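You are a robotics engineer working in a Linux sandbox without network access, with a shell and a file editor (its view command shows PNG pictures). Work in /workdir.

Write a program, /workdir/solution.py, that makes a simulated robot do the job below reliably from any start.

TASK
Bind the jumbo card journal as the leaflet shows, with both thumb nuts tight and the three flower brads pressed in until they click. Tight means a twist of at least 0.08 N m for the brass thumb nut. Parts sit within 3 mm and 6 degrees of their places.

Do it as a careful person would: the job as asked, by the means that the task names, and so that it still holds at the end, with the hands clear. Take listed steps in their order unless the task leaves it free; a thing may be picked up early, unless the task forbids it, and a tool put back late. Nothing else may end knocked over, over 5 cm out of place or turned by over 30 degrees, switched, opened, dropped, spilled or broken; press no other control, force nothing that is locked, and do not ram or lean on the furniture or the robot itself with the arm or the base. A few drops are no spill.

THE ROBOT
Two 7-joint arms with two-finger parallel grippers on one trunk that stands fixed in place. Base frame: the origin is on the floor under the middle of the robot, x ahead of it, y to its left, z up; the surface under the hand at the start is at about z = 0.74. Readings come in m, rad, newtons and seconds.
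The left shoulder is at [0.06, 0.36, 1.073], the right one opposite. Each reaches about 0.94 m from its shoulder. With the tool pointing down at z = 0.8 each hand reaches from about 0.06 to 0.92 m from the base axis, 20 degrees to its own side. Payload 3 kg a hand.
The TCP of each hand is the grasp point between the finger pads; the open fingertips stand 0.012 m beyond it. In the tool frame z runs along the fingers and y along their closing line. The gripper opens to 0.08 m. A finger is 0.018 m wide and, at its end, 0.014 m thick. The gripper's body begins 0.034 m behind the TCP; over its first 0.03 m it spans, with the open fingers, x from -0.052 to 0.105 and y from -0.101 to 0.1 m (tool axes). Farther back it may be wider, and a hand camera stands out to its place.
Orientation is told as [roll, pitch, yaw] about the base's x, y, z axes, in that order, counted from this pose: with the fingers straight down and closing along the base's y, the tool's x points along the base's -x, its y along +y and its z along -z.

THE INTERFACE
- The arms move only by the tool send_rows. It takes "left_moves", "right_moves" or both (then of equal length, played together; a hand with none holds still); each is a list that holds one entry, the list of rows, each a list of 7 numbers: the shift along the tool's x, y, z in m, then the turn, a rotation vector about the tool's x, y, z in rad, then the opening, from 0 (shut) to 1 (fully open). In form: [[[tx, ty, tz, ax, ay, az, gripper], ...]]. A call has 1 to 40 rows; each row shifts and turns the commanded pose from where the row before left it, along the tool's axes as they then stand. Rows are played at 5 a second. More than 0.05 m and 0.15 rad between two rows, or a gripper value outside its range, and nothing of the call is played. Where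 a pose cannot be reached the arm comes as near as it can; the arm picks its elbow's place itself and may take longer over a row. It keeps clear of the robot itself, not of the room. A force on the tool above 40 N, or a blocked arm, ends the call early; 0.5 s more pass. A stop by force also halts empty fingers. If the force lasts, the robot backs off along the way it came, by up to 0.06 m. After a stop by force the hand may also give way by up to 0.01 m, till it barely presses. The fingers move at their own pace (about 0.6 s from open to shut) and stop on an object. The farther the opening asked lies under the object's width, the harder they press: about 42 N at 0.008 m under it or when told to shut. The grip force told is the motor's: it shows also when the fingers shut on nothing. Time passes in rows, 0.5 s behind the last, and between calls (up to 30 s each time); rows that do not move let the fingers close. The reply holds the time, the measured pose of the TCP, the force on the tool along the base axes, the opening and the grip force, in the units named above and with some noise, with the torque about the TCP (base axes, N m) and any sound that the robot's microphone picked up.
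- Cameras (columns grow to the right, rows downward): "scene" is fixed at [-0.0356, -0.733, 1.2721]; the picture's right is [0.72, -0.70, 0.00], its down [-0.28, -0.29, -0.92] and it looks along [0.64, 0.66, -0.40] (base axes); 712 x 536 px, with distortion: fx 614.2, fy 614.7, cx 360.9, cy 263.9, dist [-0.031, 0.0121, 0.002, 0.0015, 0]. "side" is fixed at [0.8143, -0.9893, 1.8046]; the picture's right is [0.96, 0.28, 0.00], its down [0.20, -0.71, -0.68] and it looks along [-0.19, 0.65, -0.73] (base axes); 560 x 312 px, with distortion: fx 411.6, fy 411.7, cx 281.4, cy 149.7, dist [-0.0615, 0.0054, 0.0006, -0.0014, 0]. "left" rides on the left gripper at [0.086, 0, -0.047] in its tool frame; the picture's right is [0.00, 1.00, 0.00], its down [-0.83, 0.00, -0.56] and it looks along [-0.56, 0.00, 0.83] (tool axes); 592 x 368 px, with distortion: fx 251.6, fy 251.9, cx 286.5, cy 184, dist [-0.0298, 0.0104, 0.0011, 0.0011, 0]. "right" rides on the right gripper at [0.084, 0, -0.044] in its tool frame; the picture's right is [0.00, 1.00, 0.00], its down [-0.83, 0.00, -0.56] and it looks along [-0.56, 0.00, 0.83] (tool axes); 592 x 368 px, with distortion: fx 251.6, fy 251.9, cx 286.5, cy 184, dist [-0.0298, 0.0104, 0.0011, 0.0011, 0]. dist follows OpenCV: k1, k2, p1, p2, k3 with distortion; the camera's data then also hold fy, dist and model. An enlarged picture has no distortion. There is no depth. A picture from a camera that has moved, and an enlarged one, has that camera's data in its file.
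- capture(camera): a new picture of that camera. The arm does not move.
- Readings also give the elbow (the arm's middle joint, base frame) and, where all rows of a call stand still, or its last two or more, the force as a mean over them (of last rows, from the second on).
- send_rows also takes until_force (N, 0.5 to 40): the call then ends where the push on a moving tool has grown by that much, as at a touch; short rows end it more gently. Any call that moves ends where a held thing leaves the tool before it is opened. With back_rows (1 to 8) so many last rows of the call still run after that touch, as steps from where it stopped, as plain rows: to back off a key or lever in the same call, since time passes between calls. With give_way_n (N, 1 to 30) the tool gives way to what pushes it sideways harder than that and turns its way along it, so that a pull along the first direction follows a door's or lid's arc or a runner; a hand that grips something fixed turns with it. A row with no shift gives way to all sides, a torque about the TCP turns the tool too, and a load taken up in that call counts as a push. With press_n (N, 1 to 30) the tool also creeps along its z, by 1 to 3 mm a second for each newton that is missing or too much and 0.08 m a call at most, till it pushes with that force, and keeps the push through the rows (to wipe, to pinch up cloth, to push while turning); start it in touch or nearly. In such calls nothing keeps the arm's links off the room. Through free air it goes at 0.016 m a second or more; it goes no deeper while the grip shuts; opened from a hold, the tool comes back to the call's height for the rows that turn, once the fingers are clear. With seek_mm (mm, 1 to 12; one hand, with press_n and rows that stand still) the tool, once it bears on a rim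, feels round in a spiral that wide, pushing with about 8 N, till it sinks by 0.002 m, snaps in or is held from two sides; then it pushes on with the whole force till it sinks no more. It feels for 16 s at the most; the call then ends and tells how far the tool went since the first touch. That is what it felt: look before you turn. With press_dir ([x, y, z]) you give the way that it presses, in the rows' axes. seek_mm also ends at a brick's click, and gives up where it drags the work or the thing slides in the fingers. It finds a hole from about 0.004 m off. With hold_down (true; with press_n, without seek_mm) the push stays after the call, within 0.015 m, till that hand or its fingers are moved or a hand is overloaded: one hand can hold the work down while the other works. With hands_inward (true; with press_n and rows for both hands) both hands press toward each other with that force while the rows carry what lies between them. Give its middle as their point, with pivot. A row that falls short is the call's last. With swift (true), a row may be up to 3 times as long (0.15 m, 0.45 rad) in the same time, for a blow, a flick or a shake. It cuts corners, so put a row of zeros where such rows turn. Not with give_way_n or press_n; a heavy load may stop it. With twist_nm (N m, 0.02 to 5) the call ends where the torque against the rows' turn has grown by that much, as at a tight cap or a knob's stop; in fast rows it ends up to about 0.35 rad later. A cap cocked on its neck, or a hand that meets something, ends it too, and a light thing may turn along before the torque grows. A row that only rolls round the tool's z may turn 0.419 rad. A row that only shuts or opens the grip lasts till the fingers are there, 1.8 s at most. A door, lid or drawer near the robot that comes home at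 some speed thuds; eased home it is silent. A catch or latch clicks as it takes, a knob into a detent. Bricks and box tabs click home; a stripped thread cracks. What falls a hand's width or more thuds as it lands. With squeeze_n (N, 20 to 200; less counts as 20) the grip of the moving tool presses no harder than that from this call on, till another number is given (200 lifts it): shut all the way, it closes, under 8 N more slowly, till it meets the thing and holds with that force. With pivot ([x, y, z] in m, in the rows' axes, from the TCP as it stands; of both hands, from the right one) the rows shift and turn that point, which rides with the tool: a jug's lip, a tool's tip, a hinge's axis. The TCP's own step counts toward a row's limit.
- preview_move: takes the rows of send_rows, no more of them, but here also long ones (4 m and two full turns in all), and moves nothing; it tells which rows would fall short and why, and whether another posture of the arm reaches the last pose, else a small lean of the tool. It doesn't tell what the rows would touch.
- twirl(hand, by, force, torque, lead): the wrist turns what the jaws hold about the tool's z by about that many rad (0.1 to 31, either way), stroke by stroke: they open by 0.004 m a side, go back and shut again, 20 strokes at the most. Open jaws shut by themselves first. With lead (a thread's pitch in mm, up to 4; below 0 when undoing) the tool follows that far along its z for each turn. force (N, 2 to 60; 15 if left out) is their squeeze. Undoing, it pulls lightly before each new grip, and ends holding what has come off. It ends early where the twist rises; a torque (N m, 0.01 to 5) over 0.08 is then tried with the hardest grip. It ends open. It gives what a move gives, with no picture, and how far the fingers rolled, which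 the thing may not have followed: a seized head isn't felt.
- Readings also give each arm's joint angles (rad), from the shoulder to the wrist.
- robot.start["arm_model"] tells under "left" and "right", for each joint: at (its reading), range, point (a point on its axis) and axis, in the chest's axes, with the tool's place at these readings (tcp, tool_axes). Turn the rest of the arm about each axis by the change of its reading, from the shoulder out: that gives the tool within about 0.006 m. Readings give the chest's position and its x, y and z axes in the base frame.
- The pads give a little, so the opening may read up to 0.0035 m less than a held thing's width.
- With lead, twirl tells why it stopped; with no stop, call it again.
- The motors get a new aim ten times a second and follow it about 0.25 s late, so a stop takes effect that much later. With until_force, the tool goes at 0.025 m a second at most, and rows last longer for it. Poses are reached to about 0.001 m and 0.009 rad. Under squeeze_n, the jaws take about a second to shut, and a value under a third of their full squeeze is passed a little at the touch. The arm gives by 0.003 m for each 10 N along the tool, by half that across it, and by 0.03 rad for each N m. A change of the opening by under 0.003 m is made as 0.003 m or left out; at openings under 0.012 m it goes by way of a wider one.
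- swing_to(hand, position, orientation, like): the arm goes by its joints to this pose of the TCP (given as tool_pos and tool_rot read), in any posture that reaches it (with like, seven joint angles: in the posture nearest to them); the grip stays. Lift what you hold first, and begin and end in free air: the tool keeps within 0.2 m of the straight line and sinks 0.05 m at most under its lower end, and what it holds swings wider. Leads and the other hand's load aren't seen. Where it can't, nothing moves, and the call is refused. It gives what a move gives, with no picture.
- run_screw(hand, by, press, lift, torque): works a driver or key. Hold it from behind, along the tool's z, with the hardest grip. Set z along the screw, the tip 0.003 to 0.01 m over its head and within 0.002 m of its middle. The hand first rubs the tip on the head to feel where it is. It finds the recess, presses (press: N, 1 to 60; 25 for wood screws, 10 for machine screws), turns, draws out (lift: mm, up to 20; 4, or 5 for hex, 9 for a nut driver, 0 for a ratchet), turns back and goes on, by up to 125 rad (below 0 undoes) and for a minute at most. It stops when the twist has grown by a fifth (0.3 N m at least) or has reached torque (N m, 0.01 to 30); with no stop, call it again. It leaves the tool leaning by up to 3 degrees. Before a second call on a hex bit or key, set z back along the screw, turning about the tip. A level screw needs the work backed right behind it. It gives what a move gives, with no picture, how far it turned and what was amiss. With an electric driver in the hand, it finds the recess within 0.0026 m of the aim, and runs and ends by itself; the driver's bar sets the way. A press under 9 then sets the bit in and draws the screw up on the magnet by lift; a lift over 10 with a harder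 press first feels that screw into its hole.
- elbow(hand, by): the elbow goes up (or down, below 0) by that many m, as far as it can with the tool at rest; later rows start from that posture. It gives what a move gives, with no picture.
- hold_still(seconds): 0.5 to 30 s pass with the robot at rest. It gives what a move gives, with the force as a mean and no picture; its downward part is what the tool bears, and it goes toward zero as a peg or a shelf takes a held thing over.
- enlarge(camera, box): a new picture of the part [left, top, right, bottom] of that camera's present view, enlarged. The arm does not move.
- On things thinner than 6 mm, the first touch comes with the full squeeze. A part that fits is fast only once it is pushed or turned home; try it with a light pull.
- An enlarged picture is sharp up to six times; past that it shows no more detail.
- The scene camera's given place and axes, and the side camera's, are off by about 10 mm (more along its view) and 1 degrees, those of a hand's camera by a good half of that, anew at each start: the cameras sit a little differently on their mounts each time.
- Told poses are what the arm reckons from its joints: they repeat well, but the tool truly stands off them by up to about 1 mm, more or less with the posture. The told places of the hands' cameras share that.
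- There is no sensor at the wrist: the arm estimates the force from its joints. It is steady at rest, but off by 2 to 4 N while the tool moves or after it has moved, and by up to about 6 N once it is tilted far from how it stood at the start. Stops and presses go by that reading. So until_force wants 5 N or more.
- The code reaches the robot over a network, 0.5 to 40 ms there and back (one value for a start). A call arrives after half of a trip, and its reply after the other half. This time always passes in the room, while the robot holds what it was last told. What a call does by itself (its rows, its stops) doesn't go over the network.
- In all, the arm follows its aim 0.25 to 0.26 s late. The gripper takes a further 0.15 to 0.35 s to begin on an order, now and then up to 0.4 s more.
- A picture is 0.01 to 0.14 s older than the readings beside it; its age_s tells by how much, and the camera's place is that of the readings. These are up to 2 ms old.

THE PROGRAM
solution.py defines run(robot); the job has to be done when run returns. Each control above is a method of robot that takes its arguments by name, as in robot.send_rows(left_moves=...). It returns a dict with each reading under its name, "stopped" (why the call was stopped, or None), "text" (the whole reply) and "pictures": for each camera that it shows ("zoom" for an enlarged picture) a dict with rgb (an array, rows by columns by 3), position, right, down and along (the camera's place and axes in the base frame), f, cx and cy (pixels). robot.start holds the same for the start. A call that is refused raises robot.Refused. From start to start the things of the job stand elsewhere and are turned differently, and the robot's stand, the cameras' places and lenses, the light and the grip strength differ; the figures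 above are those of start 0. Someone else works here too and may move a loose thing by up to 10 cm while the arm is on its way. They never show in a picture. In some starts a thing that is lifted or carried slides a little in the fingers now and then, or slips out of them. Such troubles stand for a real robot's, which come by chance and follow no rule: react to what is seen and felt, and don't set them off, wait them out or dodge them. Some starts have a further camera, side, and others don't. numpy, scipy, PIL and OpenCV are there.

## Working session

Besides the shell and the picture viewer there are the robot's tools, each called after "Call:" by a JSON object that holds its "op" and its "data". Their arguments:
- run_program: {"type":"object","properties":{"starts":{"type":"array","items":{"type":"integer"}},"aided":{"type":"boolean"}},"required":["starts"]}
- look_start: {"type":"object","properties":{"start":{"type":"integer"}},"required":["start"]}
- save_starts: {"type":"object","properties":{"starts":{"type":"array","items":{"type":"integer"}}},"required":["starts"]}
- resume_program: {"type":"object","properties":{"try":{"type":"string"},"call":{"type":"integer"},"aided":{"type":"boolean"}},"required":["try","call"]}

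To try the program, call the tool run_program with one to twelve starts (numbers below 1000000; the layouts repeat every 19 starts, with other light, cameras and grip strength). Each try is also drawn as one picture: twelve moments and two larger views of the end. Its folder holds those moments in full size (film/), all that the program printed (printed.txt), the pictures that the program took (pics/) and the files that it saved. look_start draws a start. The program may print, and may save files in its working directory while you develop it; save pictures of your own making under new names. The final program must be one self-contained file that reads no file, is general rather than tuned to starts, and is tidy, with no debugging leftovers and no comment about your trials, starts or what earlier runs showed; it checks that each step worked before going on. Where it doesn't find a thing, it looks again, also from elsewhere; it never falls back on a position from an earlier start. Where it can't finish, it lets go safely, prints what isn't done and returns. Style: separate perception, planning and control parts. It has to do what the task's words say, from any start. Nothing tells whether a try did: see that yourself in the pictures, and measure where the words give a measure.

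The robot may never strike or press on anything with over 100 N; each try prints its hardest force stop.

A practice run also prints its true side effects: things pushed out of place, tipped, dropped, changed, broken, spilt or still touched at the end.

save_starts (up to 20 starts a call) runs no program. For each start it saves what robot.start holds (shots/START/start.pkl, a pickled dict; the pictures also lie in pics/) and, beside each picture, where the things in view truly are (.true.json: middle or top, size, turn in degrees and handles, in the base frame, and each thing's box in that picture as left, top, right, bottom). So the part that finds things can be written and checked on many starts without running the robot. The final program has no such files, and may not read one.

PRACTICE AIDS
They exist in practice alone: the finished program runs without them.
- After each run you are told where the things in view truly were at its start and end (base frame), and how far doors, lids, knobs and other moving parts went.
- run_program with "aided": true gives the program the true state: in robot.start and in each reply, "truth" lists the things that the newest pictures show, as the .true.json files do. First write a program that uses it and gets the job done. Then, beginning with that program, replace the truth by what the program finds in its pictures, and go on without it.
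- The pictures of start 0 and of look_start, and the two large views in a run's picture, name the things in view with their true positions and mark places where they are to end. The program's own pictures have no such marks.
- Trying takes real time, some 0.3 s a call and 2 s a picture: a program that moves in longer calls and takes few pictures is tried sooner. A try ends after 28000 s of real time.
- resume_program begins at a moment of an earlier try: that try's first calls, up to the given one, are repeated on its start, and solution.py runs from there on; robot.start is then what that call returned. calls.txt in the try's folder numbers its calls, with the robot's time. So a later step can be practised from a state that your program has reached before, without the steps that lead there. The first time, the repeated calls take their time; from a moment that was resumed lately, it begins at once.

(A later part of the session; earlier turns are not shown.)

Call:
{"op": "run_program", "data": {"starts": [10,11,12,13,14,15,16,17,18], "aided": true}}

```text
start 10: the program ran to its end; ended at 16 s after 45 calls; force stops 0; side effects: none; picture: runs/008_start10/film.png
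truly, at the start (base frame, m): brown spacer bead middle [0.796, 0.082, 0.754], turned 112.0 degrees; brown spacer bead middle [0.501, 0.01, 0.744], turned -53.0 degrees; green fern page middle [0.593, 0.165, 0.755], turned -90.0 degrees; white spacer bead middle [0.635, -0.164, 0.754], turned -90.0 degrees; white spacer bead middle [0.366, -0.224, 0.744], turned -77.0 degrees; pink aster page middle [0.741, 0.328, 0.755], turned 91.0 degrees; brown spacer bead middle [0.673, -0.305, 0.754], turned 36.0 degrees; brown spacer bead middle [0.594, -0.14, 0.754], turned 2.0 degrees; yellow daisy page middle [0.566, 0.317, 0.755], turned 102.0 degrees; white spacer bead middle [0.766, 0.026, 0.754], turned 96.0 degrees; white spacer bead middle [0.408, 0.032, 0.744], turned -113.0 degrees; blue finch page middle [0.737, 0.165, 0.755], turned -90.0 degrees; brown spacer bead middle [0.548, -0.177, 0.754], turned 107.0 degrees; brown spacer bead middle [0.553, 0.008, 0.754], turned 169.0 degrees; front cover middle [0.737, -0.13, 0.764], turned -90.0 degrees; brass thumb nut middle [0.84, -0.243, 0.747], turned 70.0 degrees
truly, at the end (base frame, m): brown spacer bead middle [0.796, 0.082, 0.754], turned 112.0 degrees; brown spacer bead middle [0.501, 0.01, 0.744], turned -53.0 degrees; green fern page middle [0.593, 0.165, 0.755], turned -90.0 degrees; white spacer bead middle [0.635, -0.164, 0.754], turned -90.0 degrees; white spacer bead middle [0.366, -0.224, 0.744], turned -77.0 degrees; pink aster page middle [0.741, 0.328, 0.755], turned 91.0 degrees; brown spacer bead middle [0.673, -0.305, 0.754], turned 36.0 degrees; brown spacer bead middle [0.594, -0.14, 0.754], turned 2.0 degrees; yellow daisy page middle [0.566, 0.317, 0.755], turned 102.0 degrees; white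 spacer bead middle [0.766, 0.026, 0.754], turned 96.0 degrees; white spacer bead middle [0.408, 0.032, 0.744], turned -113.0 degrees; blue finch page middle [0.737, 0.165, 0.755], turned -90.0 degrees; brown spacer bead middle [0.548, -0.177, 0.754], turned 107.0 degrees; brown spacer bead middle [0.553, 0.008, 0.754], turned 169.0 degrees; front cover middle [0.737, -0.13, 0.764], turned -90.0 degrees; brass thumb nut middle [0.84, -0.243, 0.747], turned 70.0 degrees
left 1.0 [ 80.9   1.8 -35.2]; right 1.0 [ 92.   -0.4 -58.6];

start 11: the program ran to its end; ended at 16 s after 45 calls; force stops 0; side effects: none; picture: runs/008_start11/film.png
truly, at the start (base frame, m): brown spacer bead middle [0.608, -0.12, 0.754], turned -80.0 degrees; brown spacer bead middle [0.454, -0.261, 0.744], turned -110.0 degrees; green fern page middle [0.593, 0.115, 0.755], turned -90.0 degrees; white spacer bead middle [0.803, -0.058, 0.754], turned 80.0 degrees; white spacer bead middle [0.474, 0.079, 0.744], turned 95.0 degrees; pink aster page middle [0.707, 0.338, 0.755], turned 172.0 degrees; brown spacer bead middle [0.825, -0.385, 0.744], turned 36.0 degrees; brown spacer bead middle [0.422, -0.135, 0.744], turned 86.0 degrees; yellow daisy page middle [0.498, 0.272, 0.754], turned 144.0 degrees; white spacer bead middle [0.754, -0.004, 0.754], turned 171.0 degrees; white spacer bead middle [0.518, 0.01, 0.754], turned -115.0 degrees; blue finch page middle [0.746, 0.172, 0.755], turned 177.0 degrees; brown spacer bead middle [0.579, 0.004, 0.754], turned 95.0 degrees; brown spacer bead middle [0.381, -0.246, 0.744], turned -74.0 degrees; front cover middle [0.737, -0.18, 0.764], turned -90.0 degrees; brass thumb nut middle [0.712, -0.359, 0.757], turned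 93.0 degrees
truly, at the end (base frame, m): brown spacer bead middle [0.608, -0.12, 0.754], turned -80.0 degrees; brown spacer bead middle [0.454, -0.261, 0.744], turned -110.0 degrees; green fern page middle [0.593, 0.115, 0.755], turned -90.0 degrees; white spacer bead middle [0.803, -0.058, 0.754], turned 80.0 degrees; white spacer bead middle [0.474, 0.079, 0.744], turned 95.0 degrees; pink aster page middle [0.707, 0.338, 0.755], turned 172.0 degrees; brown spacer bead middle [0.825, -0.385, 0.744], turned 36.0 degrees; brown spacer bead middle [0.422, -0.135, 0.744], turned 86.0 degrees; yellow daisy page middle [0.498, 0.272, 0.754], turned 144.0 degrees; white spacer bead middle [0.754, -0.004, 0.754], turned 171.0 degrees; white spacer bead middle [0.518, 0.01, 0.754], turned -115.0 degrees; blue finch page middle [0.746, 0.172, 0.755], turned 177.0 degrees; brown spacer bead middle [0.579, 0.004, 0.754], turned 95.0 degrees; brown spacer bead middle [0.381, -0.246, 0.744], turned -74.0 degrees; front cover middle [0.737, -0.18, 0.764], turned -90.0 degrees; brass thumb nut middle [0.712, -0.359, 0.757], turned 93.0 degrees
left 1.0 [ 88.1  -3.6 -51.6]; right 1.0 [ 90.1  -0.6 -49.1];

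start 12: the program ran to its end; ended at 18 s after 45 calls; force stops 0; side effects: none; picture: runs/008_start12/film.png
truly, at the start (base frame, m): brown spacer bead middle [0.685, -0.03, 0.754], turned -90.0 degrees; brown spacer bead middle [0.469, -0.058, 0.744], turned 161.0 degrees; green fern page middle [0.566, 0.17, 0.755], turned 85.0 degrees; white spacer bead middle [0.67, -0.069, 0.754], turned 85.0 degrees; white spacer bead middle [0.592, 0.089, 0.754], turned 79.0 degrees; pink aster page middle [0.842, 0.385, 0.755], turned -72.0 degrees; brown spacer bead middle [0.805, -0.165, 0.754], turned -100.0 degrees; brown spacer bead middle [0.572, -0.09, 0.754], turned -180.0 degrees; yellow daisy page middle [0.597, 0.358, 0.755], turned 110.0 degrees; white spacer bead middle [0.806, 0.066, 0.754], turned 65.0 degrees; white spacer bead middle [0.646, 0.262, 0.754], turned -96.0 degrees; blue finch page middle [0.787, 0.215, 0.755], turned -90.0 degrees; brown spacer bead middle [0.652, -0.32, 0.744], turned 21.0 degrees; brown spacer bead middle [0.465, 0.042, 0.744], turned 151.0 degrees; front cover middle [0.787, -0.08, 0.764], turned -90.0 degrees; brass thumb nut middle [0.863, -0.264, 0.757], turned -57.0 degrees
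truly, at the end (base frame, m): brown spacer bead middle [0.685, -0.03, 0.754], turned -90.0 degrees; brown spacer bead middle [0.469, -0.058, 0.744], turned 161.0 degrees; green fern page middle [0.566, 0.17, 0.755], turned 85.0 degrees; white spacer bead middle [0.67, -0.069, 0.754], turned 85.0 degrees; white spacer bead middle [0.592, 0.089, 0.754], turned 79.0 degrees; pink aster page middle [0.842, 0.385, 0.755], turned -72.0 degrees; brown spacer bead middle [0.805, -0.165, 0.754], turned -100.0 degrees; brown spacer bead middle [0.572, -0.09, 0.754], turned -180.0 degrees; yellow daisy page middle [0.597, 0.358, 0.755], turned 110.0 degrees; white spacer bead middle [0.806, 0.066, 0.754], turned 65.0 degrees; white spacer bead middle [0.646, 0.262, 0.754], turned -96.0 degrees; blue finch page middle [0.787, 0.215, 0.755], turned -90.0 degrees; brown spacer bead middle [0.652, -0.32, 0.744], turned 21.0 degrees; brown spacer bead middle [0.465, 0.042, 0.744], turned 151.0 degrees; front cover middle [0.787, -0.08, 0.764], turned -90.0 degrees; brass thumb nut middle [0.863, -0.264, 0.757], turned -57.0 degrees
left 1.0 [ 82.6  -5.  -44.9]; right 1.0 [ 91.3   3.7 -60.5];

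start 13: the program ran to its end; ended at 16 s after 45 calls; force stops 0; side effects: none; picture: runs/008_start13/film.png
truly, at the start (base frame, m): brown spacer bead middle [0.809, 0.029, 0.754], turned 12.0 degrees; brown spacer bead middle [0.582, -0.218, 0.754], turned 5.0 degrees; green fern page middle [0.593, 0.165, 0.755], turned -90.0 degrees; white spacer bead middle [0.615, -0.172, 0.754], turned 85.0 degrees; white spacer bead middle [0.557, 0.035, 0.754], turned 157.0 degrees; pink aster page middle [0.73, 0.357, 0.755], turned 89.0 degrees; brown spacer bead middle [0.655, -0.303, 0.754], turned 26.0 degrees; brown spacer bead middle [0.47, 0.04, 0.744], turned -52.0 degrees; yellow daisy page middle [0.593, 0.3, 0.755], turned -90.0 degrees; white spacer bead middle [0.788, -0.013, 0.754], turned 57.0 degrees; white spacer bead middle [0.502, 0.17, 0.744], turned -82.0 degrees; blue finch page middle [0.737, 0.165, 0.755], turned -90.0 degrees; brown spacer bead middle [0.453, -0.231, 0.744], turned 20.0 degrees; brown spacer bead middle [0.373, -0.111, 0.744], turned 103.0 degrees; front cover middle [0.737, -0.13, 0.764], turned -90.0 degrees; brass thumb nut middle [0.789, -0.29, 0.757], turned 8.0 degrees
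truly, at the end (base frame, m): brown spacer bead middle [0.809, 0.029, 0.754], turned 12.0 degrees; brown spacer bead middle [0.582, -0.218, 0.754], turned 5.0 degrees; green fern page middle [0.593, 0.165, 0.755], turned -90.0 degrees; white spacer bead middle [0.615, -0.172, 0.754], turned 85.0 degrees; white spacer bead middle [0.557, 0.035, 0.754], turned 157.0 degrees; pink aster page middle [0.73, 0.357, 0.755], turned 89.0 degrees; brown spacer bead middle [0.655, -0.303, 0.754], turned 26.0 degrees; brown spacer bead middle [0.47, 0.04, 0.744], turned -52.0 degrees; yellow daisy page middle [0.593, 0.3, 0.755], turned -90.0 degrees; white spacer bead middle [0.788, -0.013, 0.754], turned 57.0 degrees; white spacer bead middle [0.502, 0.17, 0.744], turned -82.0 degrees; blue finch page middle [0.737, 0.165, 0.755], turned -90.0 degrees; brown spacer bead middle [0.453, -0.231, 0.744], turned 20.0 degrees; brown spacer bead middle [0.373, -0.111, 0.744], turned 103.0 degrees; front cover middle [0.737, -0.13, 0.764], turned -90.0 degrees; brass thumb nut middle [0.789, -0.29, 0.757], turned 8.0 degrees
left 1.0 [ 93.8  -2.2 -49.3]; right 1.0 [ 85.    0.8 -46.4];

start 14: the program ran to its end; ended at 17 s after 45 calls; force stops 0; side effects: none; picture: runs/008_start14/film.png
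truly, at the start (base frame, m): brown spacer bead middle [0.863, -0.064, 0.754], turned 115.0 degrees; brown spacer bead middle [0.512, -0.034, 0.744], turned -78.0 degrees; green fern page middle [0.643, 0.115, 0.755], turned -90.0 degrees; white spacer bead middle [0.837, -0.012, 0.754], turned 2.0 degrees; white spacer bead middle [0.466, -0.217, 0.744], turned -148.0 degrees; pink aster page middle [0.856, 0.321, 0.755], turned -85.0 degrees; brown spacer bead middle [0.788, -0.324, 0.754], turned -173.0 degrees; brown spacer bead middle [0.61, -0.223, 0.754], turned 104.0 degrees; yellow daisy page middle [0.55, 0.289, 0.754], turned -55.0 degrees; white spacer bead middle [0.818, -0.043, 0.754], turned -176.0 degrees; white spacer bead middle [0.511, -0.087, 0.744], turned 28.0 degrees; blue finch page middle [0.787, 0.115, 0.755], turned -90.0 degrees; brown spacer bead middle [0.521, -0.175, 0.744], turned 149.0 degrees; brown spacer bead middle [0.388, -0.152, 0.744], turned 38.0 degrees; front cover middle [0.787, -0.18, 0.764], turned -90.0 degrees; brass thumb nut middle [0.695, -0.398, 0.757], turned -108.0 degrees
truly, at the end (base frame, m): brown spacer bead middle [0.863, -0.064, 0.754], turned 115.0 degrees; brown spacer bead middle [0.512, -0.034, 0.744], turned -78.0 degrees; green fern page middle [0.643, 0.115, 0.755], turned -90.0 degrees; white spacer bead middle [0.837, -0.012, 0.754], turned 2.0 degrees; white spacer bead middle [0.466, -0.217, 0.744], turned -148.0 degrees; pink aster page middle [0.856, 0.321, 0.755], turned -85.0 degrees; brown spacer bead middle [0.788, -0.324, 0.754], turned -173.0 degrees; brown spacer bead middle [0.61, -0.223, 0.754], turned 104.0 degrees; yellow daisy page middle [0.55, 0.289, 0.754], turned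 -55.0 degrees; white spacer bead middle [0.818, -0.043, 0.754], turned -176.0 degrees; white spacer bead middle [0.511, -0.087, 0.744], turned 28.0 degrees; blue finch page middle [0.787, 0.115, 0.755], turned -90.0 degrees; brown spacer bead middle [0.521, -0.175, 0.744], turned 149.0 degrees; brown spacer bead middle [0.388, -0.152, 0.744], turned 38.0 degrees; front cover middle [0.787, -0.18, 0.764], turned -90.0 degrees; brass thumb nut middle [0.695, -0.398, 0.757], turned -108.0 degrees
left 1.0 [ 83.7  -3.  -40.5]; right 1.0 [ 83.6  -0.6 -47.7];

start 15: the program ran to its end; ended at 17 s after 45 calls; force stops 0; side effects: none; picture: runs/008_start15/film.png
truly, at the start (base frame, m): brown spacer bead middle [0.735, -0.03, 0.754], turned -90.0 degrees; brown spacer bead middle [0.623, -0.329, 0.744], turned -43.0 degrees; green fern page middle [0.693, 0.215, 0.755], turned -90.0 degrees; white spacer bead middle [0.735, -0.114, 0.754], turned -90.0 degrees; white spacer bead middle [0.691, -0.21, 0.754], turned 22.0 degrees; pink aster page middle [0.923, 0.386, 0.754], turned -19.0 degrees; brown spacer bead middle [0.899, -0.2, 0.754], turned -48.0 degrees; brown spacer bead middle [0.579, 0.095, 0.744], turned -69.0 degrees; yellow daisy page middle [0.682, 0.407, 0.755], turned -4.0 degrees; white spacer bead middle [0.892, 0.137, 0.754], turned -101.0 degrees; white spacer bead middle [0.527, -0.002, 0.744], turned -164.0 degrees; blue finch page middle [0.837, 0.215, 0.755], turned -90.0 degrees; brown spacer bead middle [0.576, -0.02, 0.744], turned 138.0 degrees; brown spacer bead middle [0.452, -0.113, 0.744], turned 36.0 degrees; front cover middle [0.837, -0.08, 0.764], turned -90.0 degrees; brass thumb nut middle [0.846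, -0.171, 0.757], turned 163.0 degrees
truly, at the end (base frame, m): brown spacer bead middle [0.735, -0.03, 0.754], turned -90.0 degrees; brown spacer bead middle [0.623, -0.329, 0.744], turned -43.0 degrees; green fern page middle [0.693, 0.215, 0.755], turned -90.0 degrees; white spacer bead middle [0.735, -0.114, 0.754], turned -90.0 degrees; white spacer bead middle [0.691, -0.21, 0.754], turned 22.0 degrees; pink aster page middle [0.923, 0.386, 0.754], turned -19.0 degrees; brown spacer bead middle [0.899, -0.2, 0.754], turned -48.0 degrees; brown spacer bead middle [0.579, 0.095, 0.744], turned -69.0 degrees; yellow daisy page middle [0.682, 0.407, 0.755], turned -4.0 degrees; white spacer bead middle [0.892, 0.137, 0.754], turned -101.0 degrees; white spacer bead middle [0.527, -0.002, 0.744], turned -164.0 degrees; blue finch page middle [0.837, 0.215, 0.755], turned -90.0 degrees; brown spacer bead middle [0.576, -0.02, 0.744], turned 138.0 degrees; brown spacer bead middle [0.452, -0.113, 0.744], turned 36.0 degrees; front cover middle [0.837, -0.08, 0.764], turned -90.0 degrees; brass thumb nut middle [0.846, -0.171, 0.757], turned 163.0 degrees
left 1.0 [ 99.1  -9.3 -49.4]; right 1.0 [ 93.3   5.4 -48.1];

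start 16: the program ran to its end; ended at 17 s after 45 calls; force stops 0; side effects: none; picture: runs/008_start16/film.png
truly, at the start (base frame, m): brown spacer bead middle [0.821, 0.19, 0.754], turned -41.0 degrees; brown spacer bead middle [0.499, 0.125, 0.744], turned 88.0 degrees; green fern page middle [0.557, 0.292, 0.754], turned 18.0 degrees; white spacer bead middle [0.685, -0.064, 0.754], turned -90.0 degrees; white spacer bead middle [0.554, 0.041, 0.747], turned 92.0 degrees; pink aster page middle [0.847, 0.457, 0.755], turned 16.0 degrees; brown spacer bead middle [0.86, -0.244, 0.754], turned -165.0 degrees; brown spacer bead middle [0.554, 0.184, 0.747], turned 88.0 degrees; yellow daisy page middle [0.637, 0.486, 0.755], turned 7.0 degrees; white spacer bead middle [0.861, 0.09, 0.754], turned 157.0 degrees; white spacer bead middle [0.518, -0.012, 0.744], turned -85.0 degrees; blue finch page middle [0.787, 0.265, 0.755], turned -90.0 degrees; brown spacer bead middle [0.635, -0.261, 0.744], turned -49.0 degrees; brown spacer bead middle [0.624, 0.168, 0.754], turned 63.0 degrees; front cover middle [0.787, -0.03, 0.764], turned -90.0 degrees; brass thumb nut middle [0.806, -0.164, 0.757], turned 141.0 degrees
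truly, at the end (base frame, m): brown spacer bead middle [0.821, 0.19, 0.754], turned -41.0 degrees; brown spacer bead middle [0.499, 0.125, 0.744], turned 88.0 degrees; green fern page middle [0.557, 0.292, 0.754], turned 18.0 degrees; white spacer bead middle [0.685, -0.064, 0.754], turned -90.0 degrees; white spacer bead middle [0.554, 0.041, 0.747], turned 92.0 degrees; pink aster page middle [0.847, 0.457, 0.755], turned 16.0 degrees; brown spacer bead middle [0.86, -0.244, 0.754], turned -165.0 degrees; brown spacer bead middle [0.554, 0.184, 0.747], turned 88.0 degrees; yellow daisy page middle [0.637, 0.486, 0.755], turned 7.0 degrees; white spacer bead middle [0.861, 0.09, 0.754], turned 157.0 degrees; white spacer bead middle [0.518, -0.012, 0.744], turned -85.0 degrees; blue finch page middle [0.787, 0.265, 0.755], turned -90.0 degrees; brown spacer bead middle [0.635, -0.261, 0.744], turned -49.0 degrees; brown spacer bead middle [0.624, 0.168, 0.754], turned 63.0 degrees; front cover middle [0.787, -0.03, 0.764], turned -90.0 degrees; brass thumb nut middle [0.806, -0.164, 0.757], turned 141.0 degrees
left 1.0 [ 88.2  -2.5 -38.2]; right 0.99 [ 87.6  -2.3 -49.7];

start 17: the program ran to its end; ended at 16 s after 45 calls; force stops 0; side effects: none; picture: runs/008_start17/film.png
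truly, at the start (base frame, m): brown spacer bead middle [0.802, 0.022, 0.754], turned 3.0 degrees; brown spacer bead middle [0.529, 0.033, 0.754], turned 163.0 degrees; green fern page middle [0.543, 0.213, 0.755], turned -84.0 degrees; white spacer bead middle [0.632, -0.067, 0.754], turned 149.0 degrees; white spacer bead middle [0.603, -0.276, 0.754], turned 133.0 degrees; pink aster page middle [0.746, 0.322, 0.755], turned 171.0 degrees; brown spacer bead middle [0.673, -0.212, 0.754], turned -36.0 degrees; brown spacer bead middle [0.475, 0.024, 0.744], turned -130.0 degrees; yellow daisy page middle [0.524, 0.369, 0.755], turned 46.0 degrees; white spacer bead middle [0.763, -0.02, 0.754], turned 65.0 degrees; white spacer bead middle [0.517, -0.105, 0.754], turned 176.0 degrees; blue finch page middle [0.737, 0.165, 0.755], turned -90.0 degrees; brown spacer bead middle [0.579, -0.232, 0.754], turned 35.0 degrees; brown spacer bead middle [0.452, -0.016, 0.744], turned 79.0 degrees; front cover middle [0.737, -0.13, 0.764], turned -90.0 degrees; brass thumb nut middle [0.631, -0.208, 0.757], turned -1.0 degrees
truly, at the end (base frame, m): brown spacer bead middle [0.802, 0.022, 0.754], turned 3.0 degrees; brown spacer bead middle [0.529, 0.033, 0.754], turned 163.0 degrees; green fern page middle [0.543, 0.213, 0.755], turned -84.0 degrees; white spacer bead middle [0.632, -0.067, 0.754], turned 149.0 degrees; white spacer bead middle [0.603, -0.276, 0.754], turned 133.0 degrees; pink aster page middle [0.746, 0.322, 0.755], turned 171.0 degrees; brown spacer bead middle [0.673, -0.212, 0.754], turned -36.0 degrees; brown spacer bead middle [0.475, 0.024, 0.744], turned -130.0 degrees; yellow daisy page middle [0.524, 0.369, 0.755], turned 46.0 degrees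; white spacer bead middle [0.763, -0.02, 0.754], turned 65.0 degrees; white spacer bead middle [0.517, -0.105, 0.754], turned 176.0 degrees; blue finch page middle [0.737, 0.165, 0.755], turned -90.0 degrees; brown spacer bead middle [0.579, -0.232, 0.754], turned 35.0 degrees; brown spacer bead middle [0.452, -0.016, 0.744], turned 79.0 degrees; front cover middle [0.737, -0.13, 0.764], turned -90.0 degrees; brass thumb nut middle [0.631, -0.208, 0.757], turned -1.0 degrees
left 1.0 [ 80.1  -4.4 -40. ]; right 1.0 [ 86.4   8.  -43.9];

start 18: the program ran to its end; ended at 16 s after 45 calls; force stops 0; side effects: none; picture: runs/008_start18/film.png
truly, at the start (base frame, m): brown spacer bead middle [0.839, -0.104, 0.754], turned -83.0 degrees; brown spacer bead middle [0.603, -0.217, 0.754], turned -3.0 degrees; green fern page middle [0.643, 0.115, 0.755], turned -90.0 degrees; white spacer bead middle [0.81, -0.041, 0.754], turned -38.0 degrees; white spacer bead middle [0.599, -0.043, 0.754], turned -48.0 degrees; pink aster page middle [0.823, 0.282, 0.755], turned -164.0 degrees; brown spacer bead middle [0.824, -0.373, 0.754], turned 53.0 degrees; brown spacer bead middle [0.555, 0.183, 0.744], turned 125.0 degrees; yellow daisy page middle [0.59, 0.314, 0.755], turned -90.0 degrees; white spacer bead middle [0.702, -0.202, 0.754], turned -2.0 degrees; white spacer bead middle [0.457, -0.168, 0.744], turned -125.0 degrees; blue finch page middle [0.787, 0.115, 0.755], turned -90.0 degrees; brown spacer bead middle [0.627, -0.28, 0.754], turned -104.0 degrees; brown spacer bead middle [0.516, -0.186, 0.744], turned -64.0 degrees; front cover middle [0.787, -0.18, 0.764], turned -90.0 degrees; brass thumb nut middle [0.706, -0.275,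 0.757], turned 172.0 degrees
truly, at the end (base frame, m): brown spacer bead middle [0.839, -0.104, 0.754], turned -83.0 degrees; brown spacer bead middle [0.603, -0.217, 0.754], turned -3.0 degrees; green fern page middle [0.643, 0.115, 0.755], turned -90.0 degrees; white spacer bead middle [0.81, -0.041, 0.754], turned -38.0 degrees; white spacer bead middle [0.599, -0.043, 0.754], turned -48.0 degrees; pink aster page middle [0.823, 0.282, 0.755], turned -164.0 degrees; brown spacer bead middle [0.824, -0.373, 0.754], turned 53.0 degrees; brown spacer bead middle [0.555, 0.183, 0.744], turned 125.0 degrees; yellow daisy page middle [0.59, 0.314, 0.755], turned -90.0 degrees; white spacer bead middle [0.702, -0.202, 0.754], turned -2.0 degrees; white spacer bead middle [0.457, -0.168, 0.744], turned -125.0 degrees; blue finch page middle [0.787, 0.115, 0.755], turned -90.0 degrees; brown spacer bead middle [0.627, -0.28, 0.754], turned -104.0 degrees; brown spacer bead middle [0.516, -0.186, 0.744], turned -64.0 degrees; front cover middle [0.787, -0.18, 0.764], turned -90.0 degrees; brass thumb nut middle [0.706, -0.275, 0.757], turned 172.0 degrees
left 1.0 [ 86.8   1.7 -48.4]; right 1.0 [ 85.6   1.2 -44.5];
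```

```bash
cd /workdir; ls; ls src dev runs; cat dev/build.sh; cat src/00_head.py src/10_geometry.py
```

```text
dev
pics
runs
shots
solution.py
src
start0
dev:
base0.py
base1.py
build.sh
cal0.py
cal1.pkl
cal1.py
cal2.pkl
cal2.py
mont.py
pad.pkl
padfit.py
sol.py
t_survey.py
tmp_plan.py

runs:
002_start0
003_start0
004_start0
005_start0
005_start1
005_start5
005_start6
005_start7
005_start9
006_start10
006_start13
006_start4
006_start9
007_start0
007_start1
007_start2
007_start3
007_start4
007_start5
007_start6
007_start7
007_start8
007_start9
008_start10
008_start11
008_start12
008_start13
008_start14
008_start15
008_start16
008_start17
008_start18

src:
00_head.py
10_geometry.py
20_views.py
40_hand.py
#!/bin/bash
cd /workdir; cat src/*.py "$@" > solution.py; cp solution.py dev/sol.py
"""Bind the jumbo card journal: stack beads and pages on the posts, fit the cover, the nuts and the brads."""

from collections import namedtuple
from dataclasses import dataclass
from functools import lru_cache

import cv2
import numpy as np
from scipy.spatial.transform import Rotation

# ----------------------------------------------------------------------------
# Dimensions of the robot and of the kit (metres, radians)
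# ----------------------------------------------------------------------------

MM = 1e-3
DEG = np.pi / 180
UP = np.array([0.0, 0.0, 1.0])
TABLE_Z = 0.74

TOOL_DOWN = np.diag([-1.0, 1.0, -1.0])
FULL_GAP = 0.08
FINGERTIP = 0.012
CAMERA_PLACE = np.array([85.8, 0.0, -47.5]) * MM
CAMERA_TILT = 0.5977
# Outline of a finger pad as the hand camera sees it: tool x, depth behind the gripping face, tool z.
PAD_OUTLINE = MM * np.array([
    (9.27, 7.8, -6.32), (9.16, 9.32, -6.04), (9.01, 9.39, 8.05), (7.5, 8.25, 10.7), (7.03, 0, 10.88),
    (5.0, 0, 11.7), (2.42, 0, 11.82), (-0.5, 1.3, 11.93), (-2.2, 0, 11.84), (-5.42, 0, 11.57),
    (-7.92, 0, 9.79), (-8.7, 0, 5.5), (-8.3, 1.39, 3.0), (-8.55, 0, 0.8), (-8.43, 0, -5.66), (-8.38, 8.23, -5.92)])


# ----------------------------------------------------------------------------
# Geometry
# ----------------------------------------------------------------------------

def unit(v):
    v = np.asarray(v, float)
    return v / np.maximum(np.linalg.norm(v, axis=-1, keepdims=True), 1e-12)


def wrap(angle):
    return (angle + np.pi) % (2 * np.pi) - np.pi


def angle_between(a, b):
    return float(np.arccos(np.clip(unit(a) @ unit(b), -1, 1)))


def turn(rotvec):
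    return cv2.Rodrigues(np.asarray(rotvec, float))[0]


def frame_about(axis):
    """A rotation matrix whose third column is the axis."""
    z = unit(axis)
    x = unit(np.cross([0, 1, 0] if abs(z[1]) < 0.9 else [1, 0, 0], z))
    return np.column_stack([x, np.cross(z, x), z])


class Pose:
    """A rigid transform; calling it maps points, @ chains it."""

    def __init__(self, R=np.eye(3), t=(0, 0, 0)):
        self.R = np.array(R, float)
        self.t = np.array(t, float)

    def __call__(self, points):
        return np.asarray(points, float) @ self.R.T + self.t

    def __matmul__(self, other):
        return Pose(self.R @ other.R, self(other.t))

    def inv(self):
        return Pose(self.R.T, -self.t @ self.R)

    def shifted(self, by):
        return Pose(self.R, self.t + by)

    def raised(self, by):
        return self.shifted(by * UP)

    def at_height(self, z):
        return self.raised(z - self.t[2])

    def turned(self, rotvec, about):
        R = turn(rotvec)
        return Pose(R @ self.R, about + R @ (self.t - about))

    @property
    def axis(self):
        return self.R[:, 2]

    @property
    def yaw(self):
        return float(np.arctan2(self.R[1, 0], self.R[0, 0]))


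def flat_pose(position, yaw=0.0):
    return Pose(turn(yaw * UP), position)


def tool_pose(position, roll=0.0, pitch=0.0, yaw=0.0):
    return Pose(Rotation.from_euler("xyz", [roll, pitch, yaw]).as_matrix() @ TOOL_DOWN, position)


def tool_angles(pose):
    """Roll, pitch and yaw of a tool pose, as the robot tells them."""
    R = pose.R @ TOOL_DOWN
    return np.array([np.arctan2(R[2, 1], R[2, 2]), -np.arcsin(np.clip(R[2, 0], -1, 1)), np.arctan2(R[1, 0], R[0, 0])])


def rotation_between(a, b):
    """The rotation vector, in the axes of pose a, that turns it like pose b."""
    return Rotation.from_matrix(a.R.T @ b.R).as_rotvec()


def grid_points(*axes):
    return np.stack(np.meshgrid(*axes, indexing="ij"), -1).reshape(-1, len(axes))


def rays_hit_box(origin, points, low, high):
    """Whether the box lies between the origin and each point."""
    d = points - origin
    d = np.where(np.abs(d) < 1e-9, 1e-9, d)
    a, b = (low - origin) / d, (high - origin) / d
    enter, leave = np.minimum(a, b).max(-1), np.maximum(a, b).min(-1)
    return (enter < leave) & (enter < 1) & (leave > 0)


# An outline is an array of rows: x, y, z of a point on an edge, then the edge's direction.

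def line_edge(a, b, count, margin=0.1):
    a, b = np.asarray(a, float), np.asarray(b, float)
    share = np.linspace(margin, 1 - margin, count)[:, None]
    return np.hstack([a + share * (b - a), np.tile(unit(b - a), (count, 1))])


def circle_edge(centre, radius, count):
    a = (np.arange(count) + 0.5) * 2 * np.pi / count
    cos, sin, zero = np.cos(a), np.sin(a), np.zeros(count)
    return np.column_stack([centre[0] + radius * cos, centre[1] + radius * sin, centre[2] + zero, -sin, cos, zero])


def rectangle_corners(half, z, centre=(0, 0)):
    return np.array([[centre[0] + sx * half[0], centre[1] + sy * half[1], z]
                     for sx, sy in ((-1, -1), (1, -1), (1, 1), (-1, 1))])


def polygon_edge(corners, count):
    return np.vstack([line_edge(a, b, count) for a, b in zip(corners, np.roll(corners, -1, axis=0))])
```

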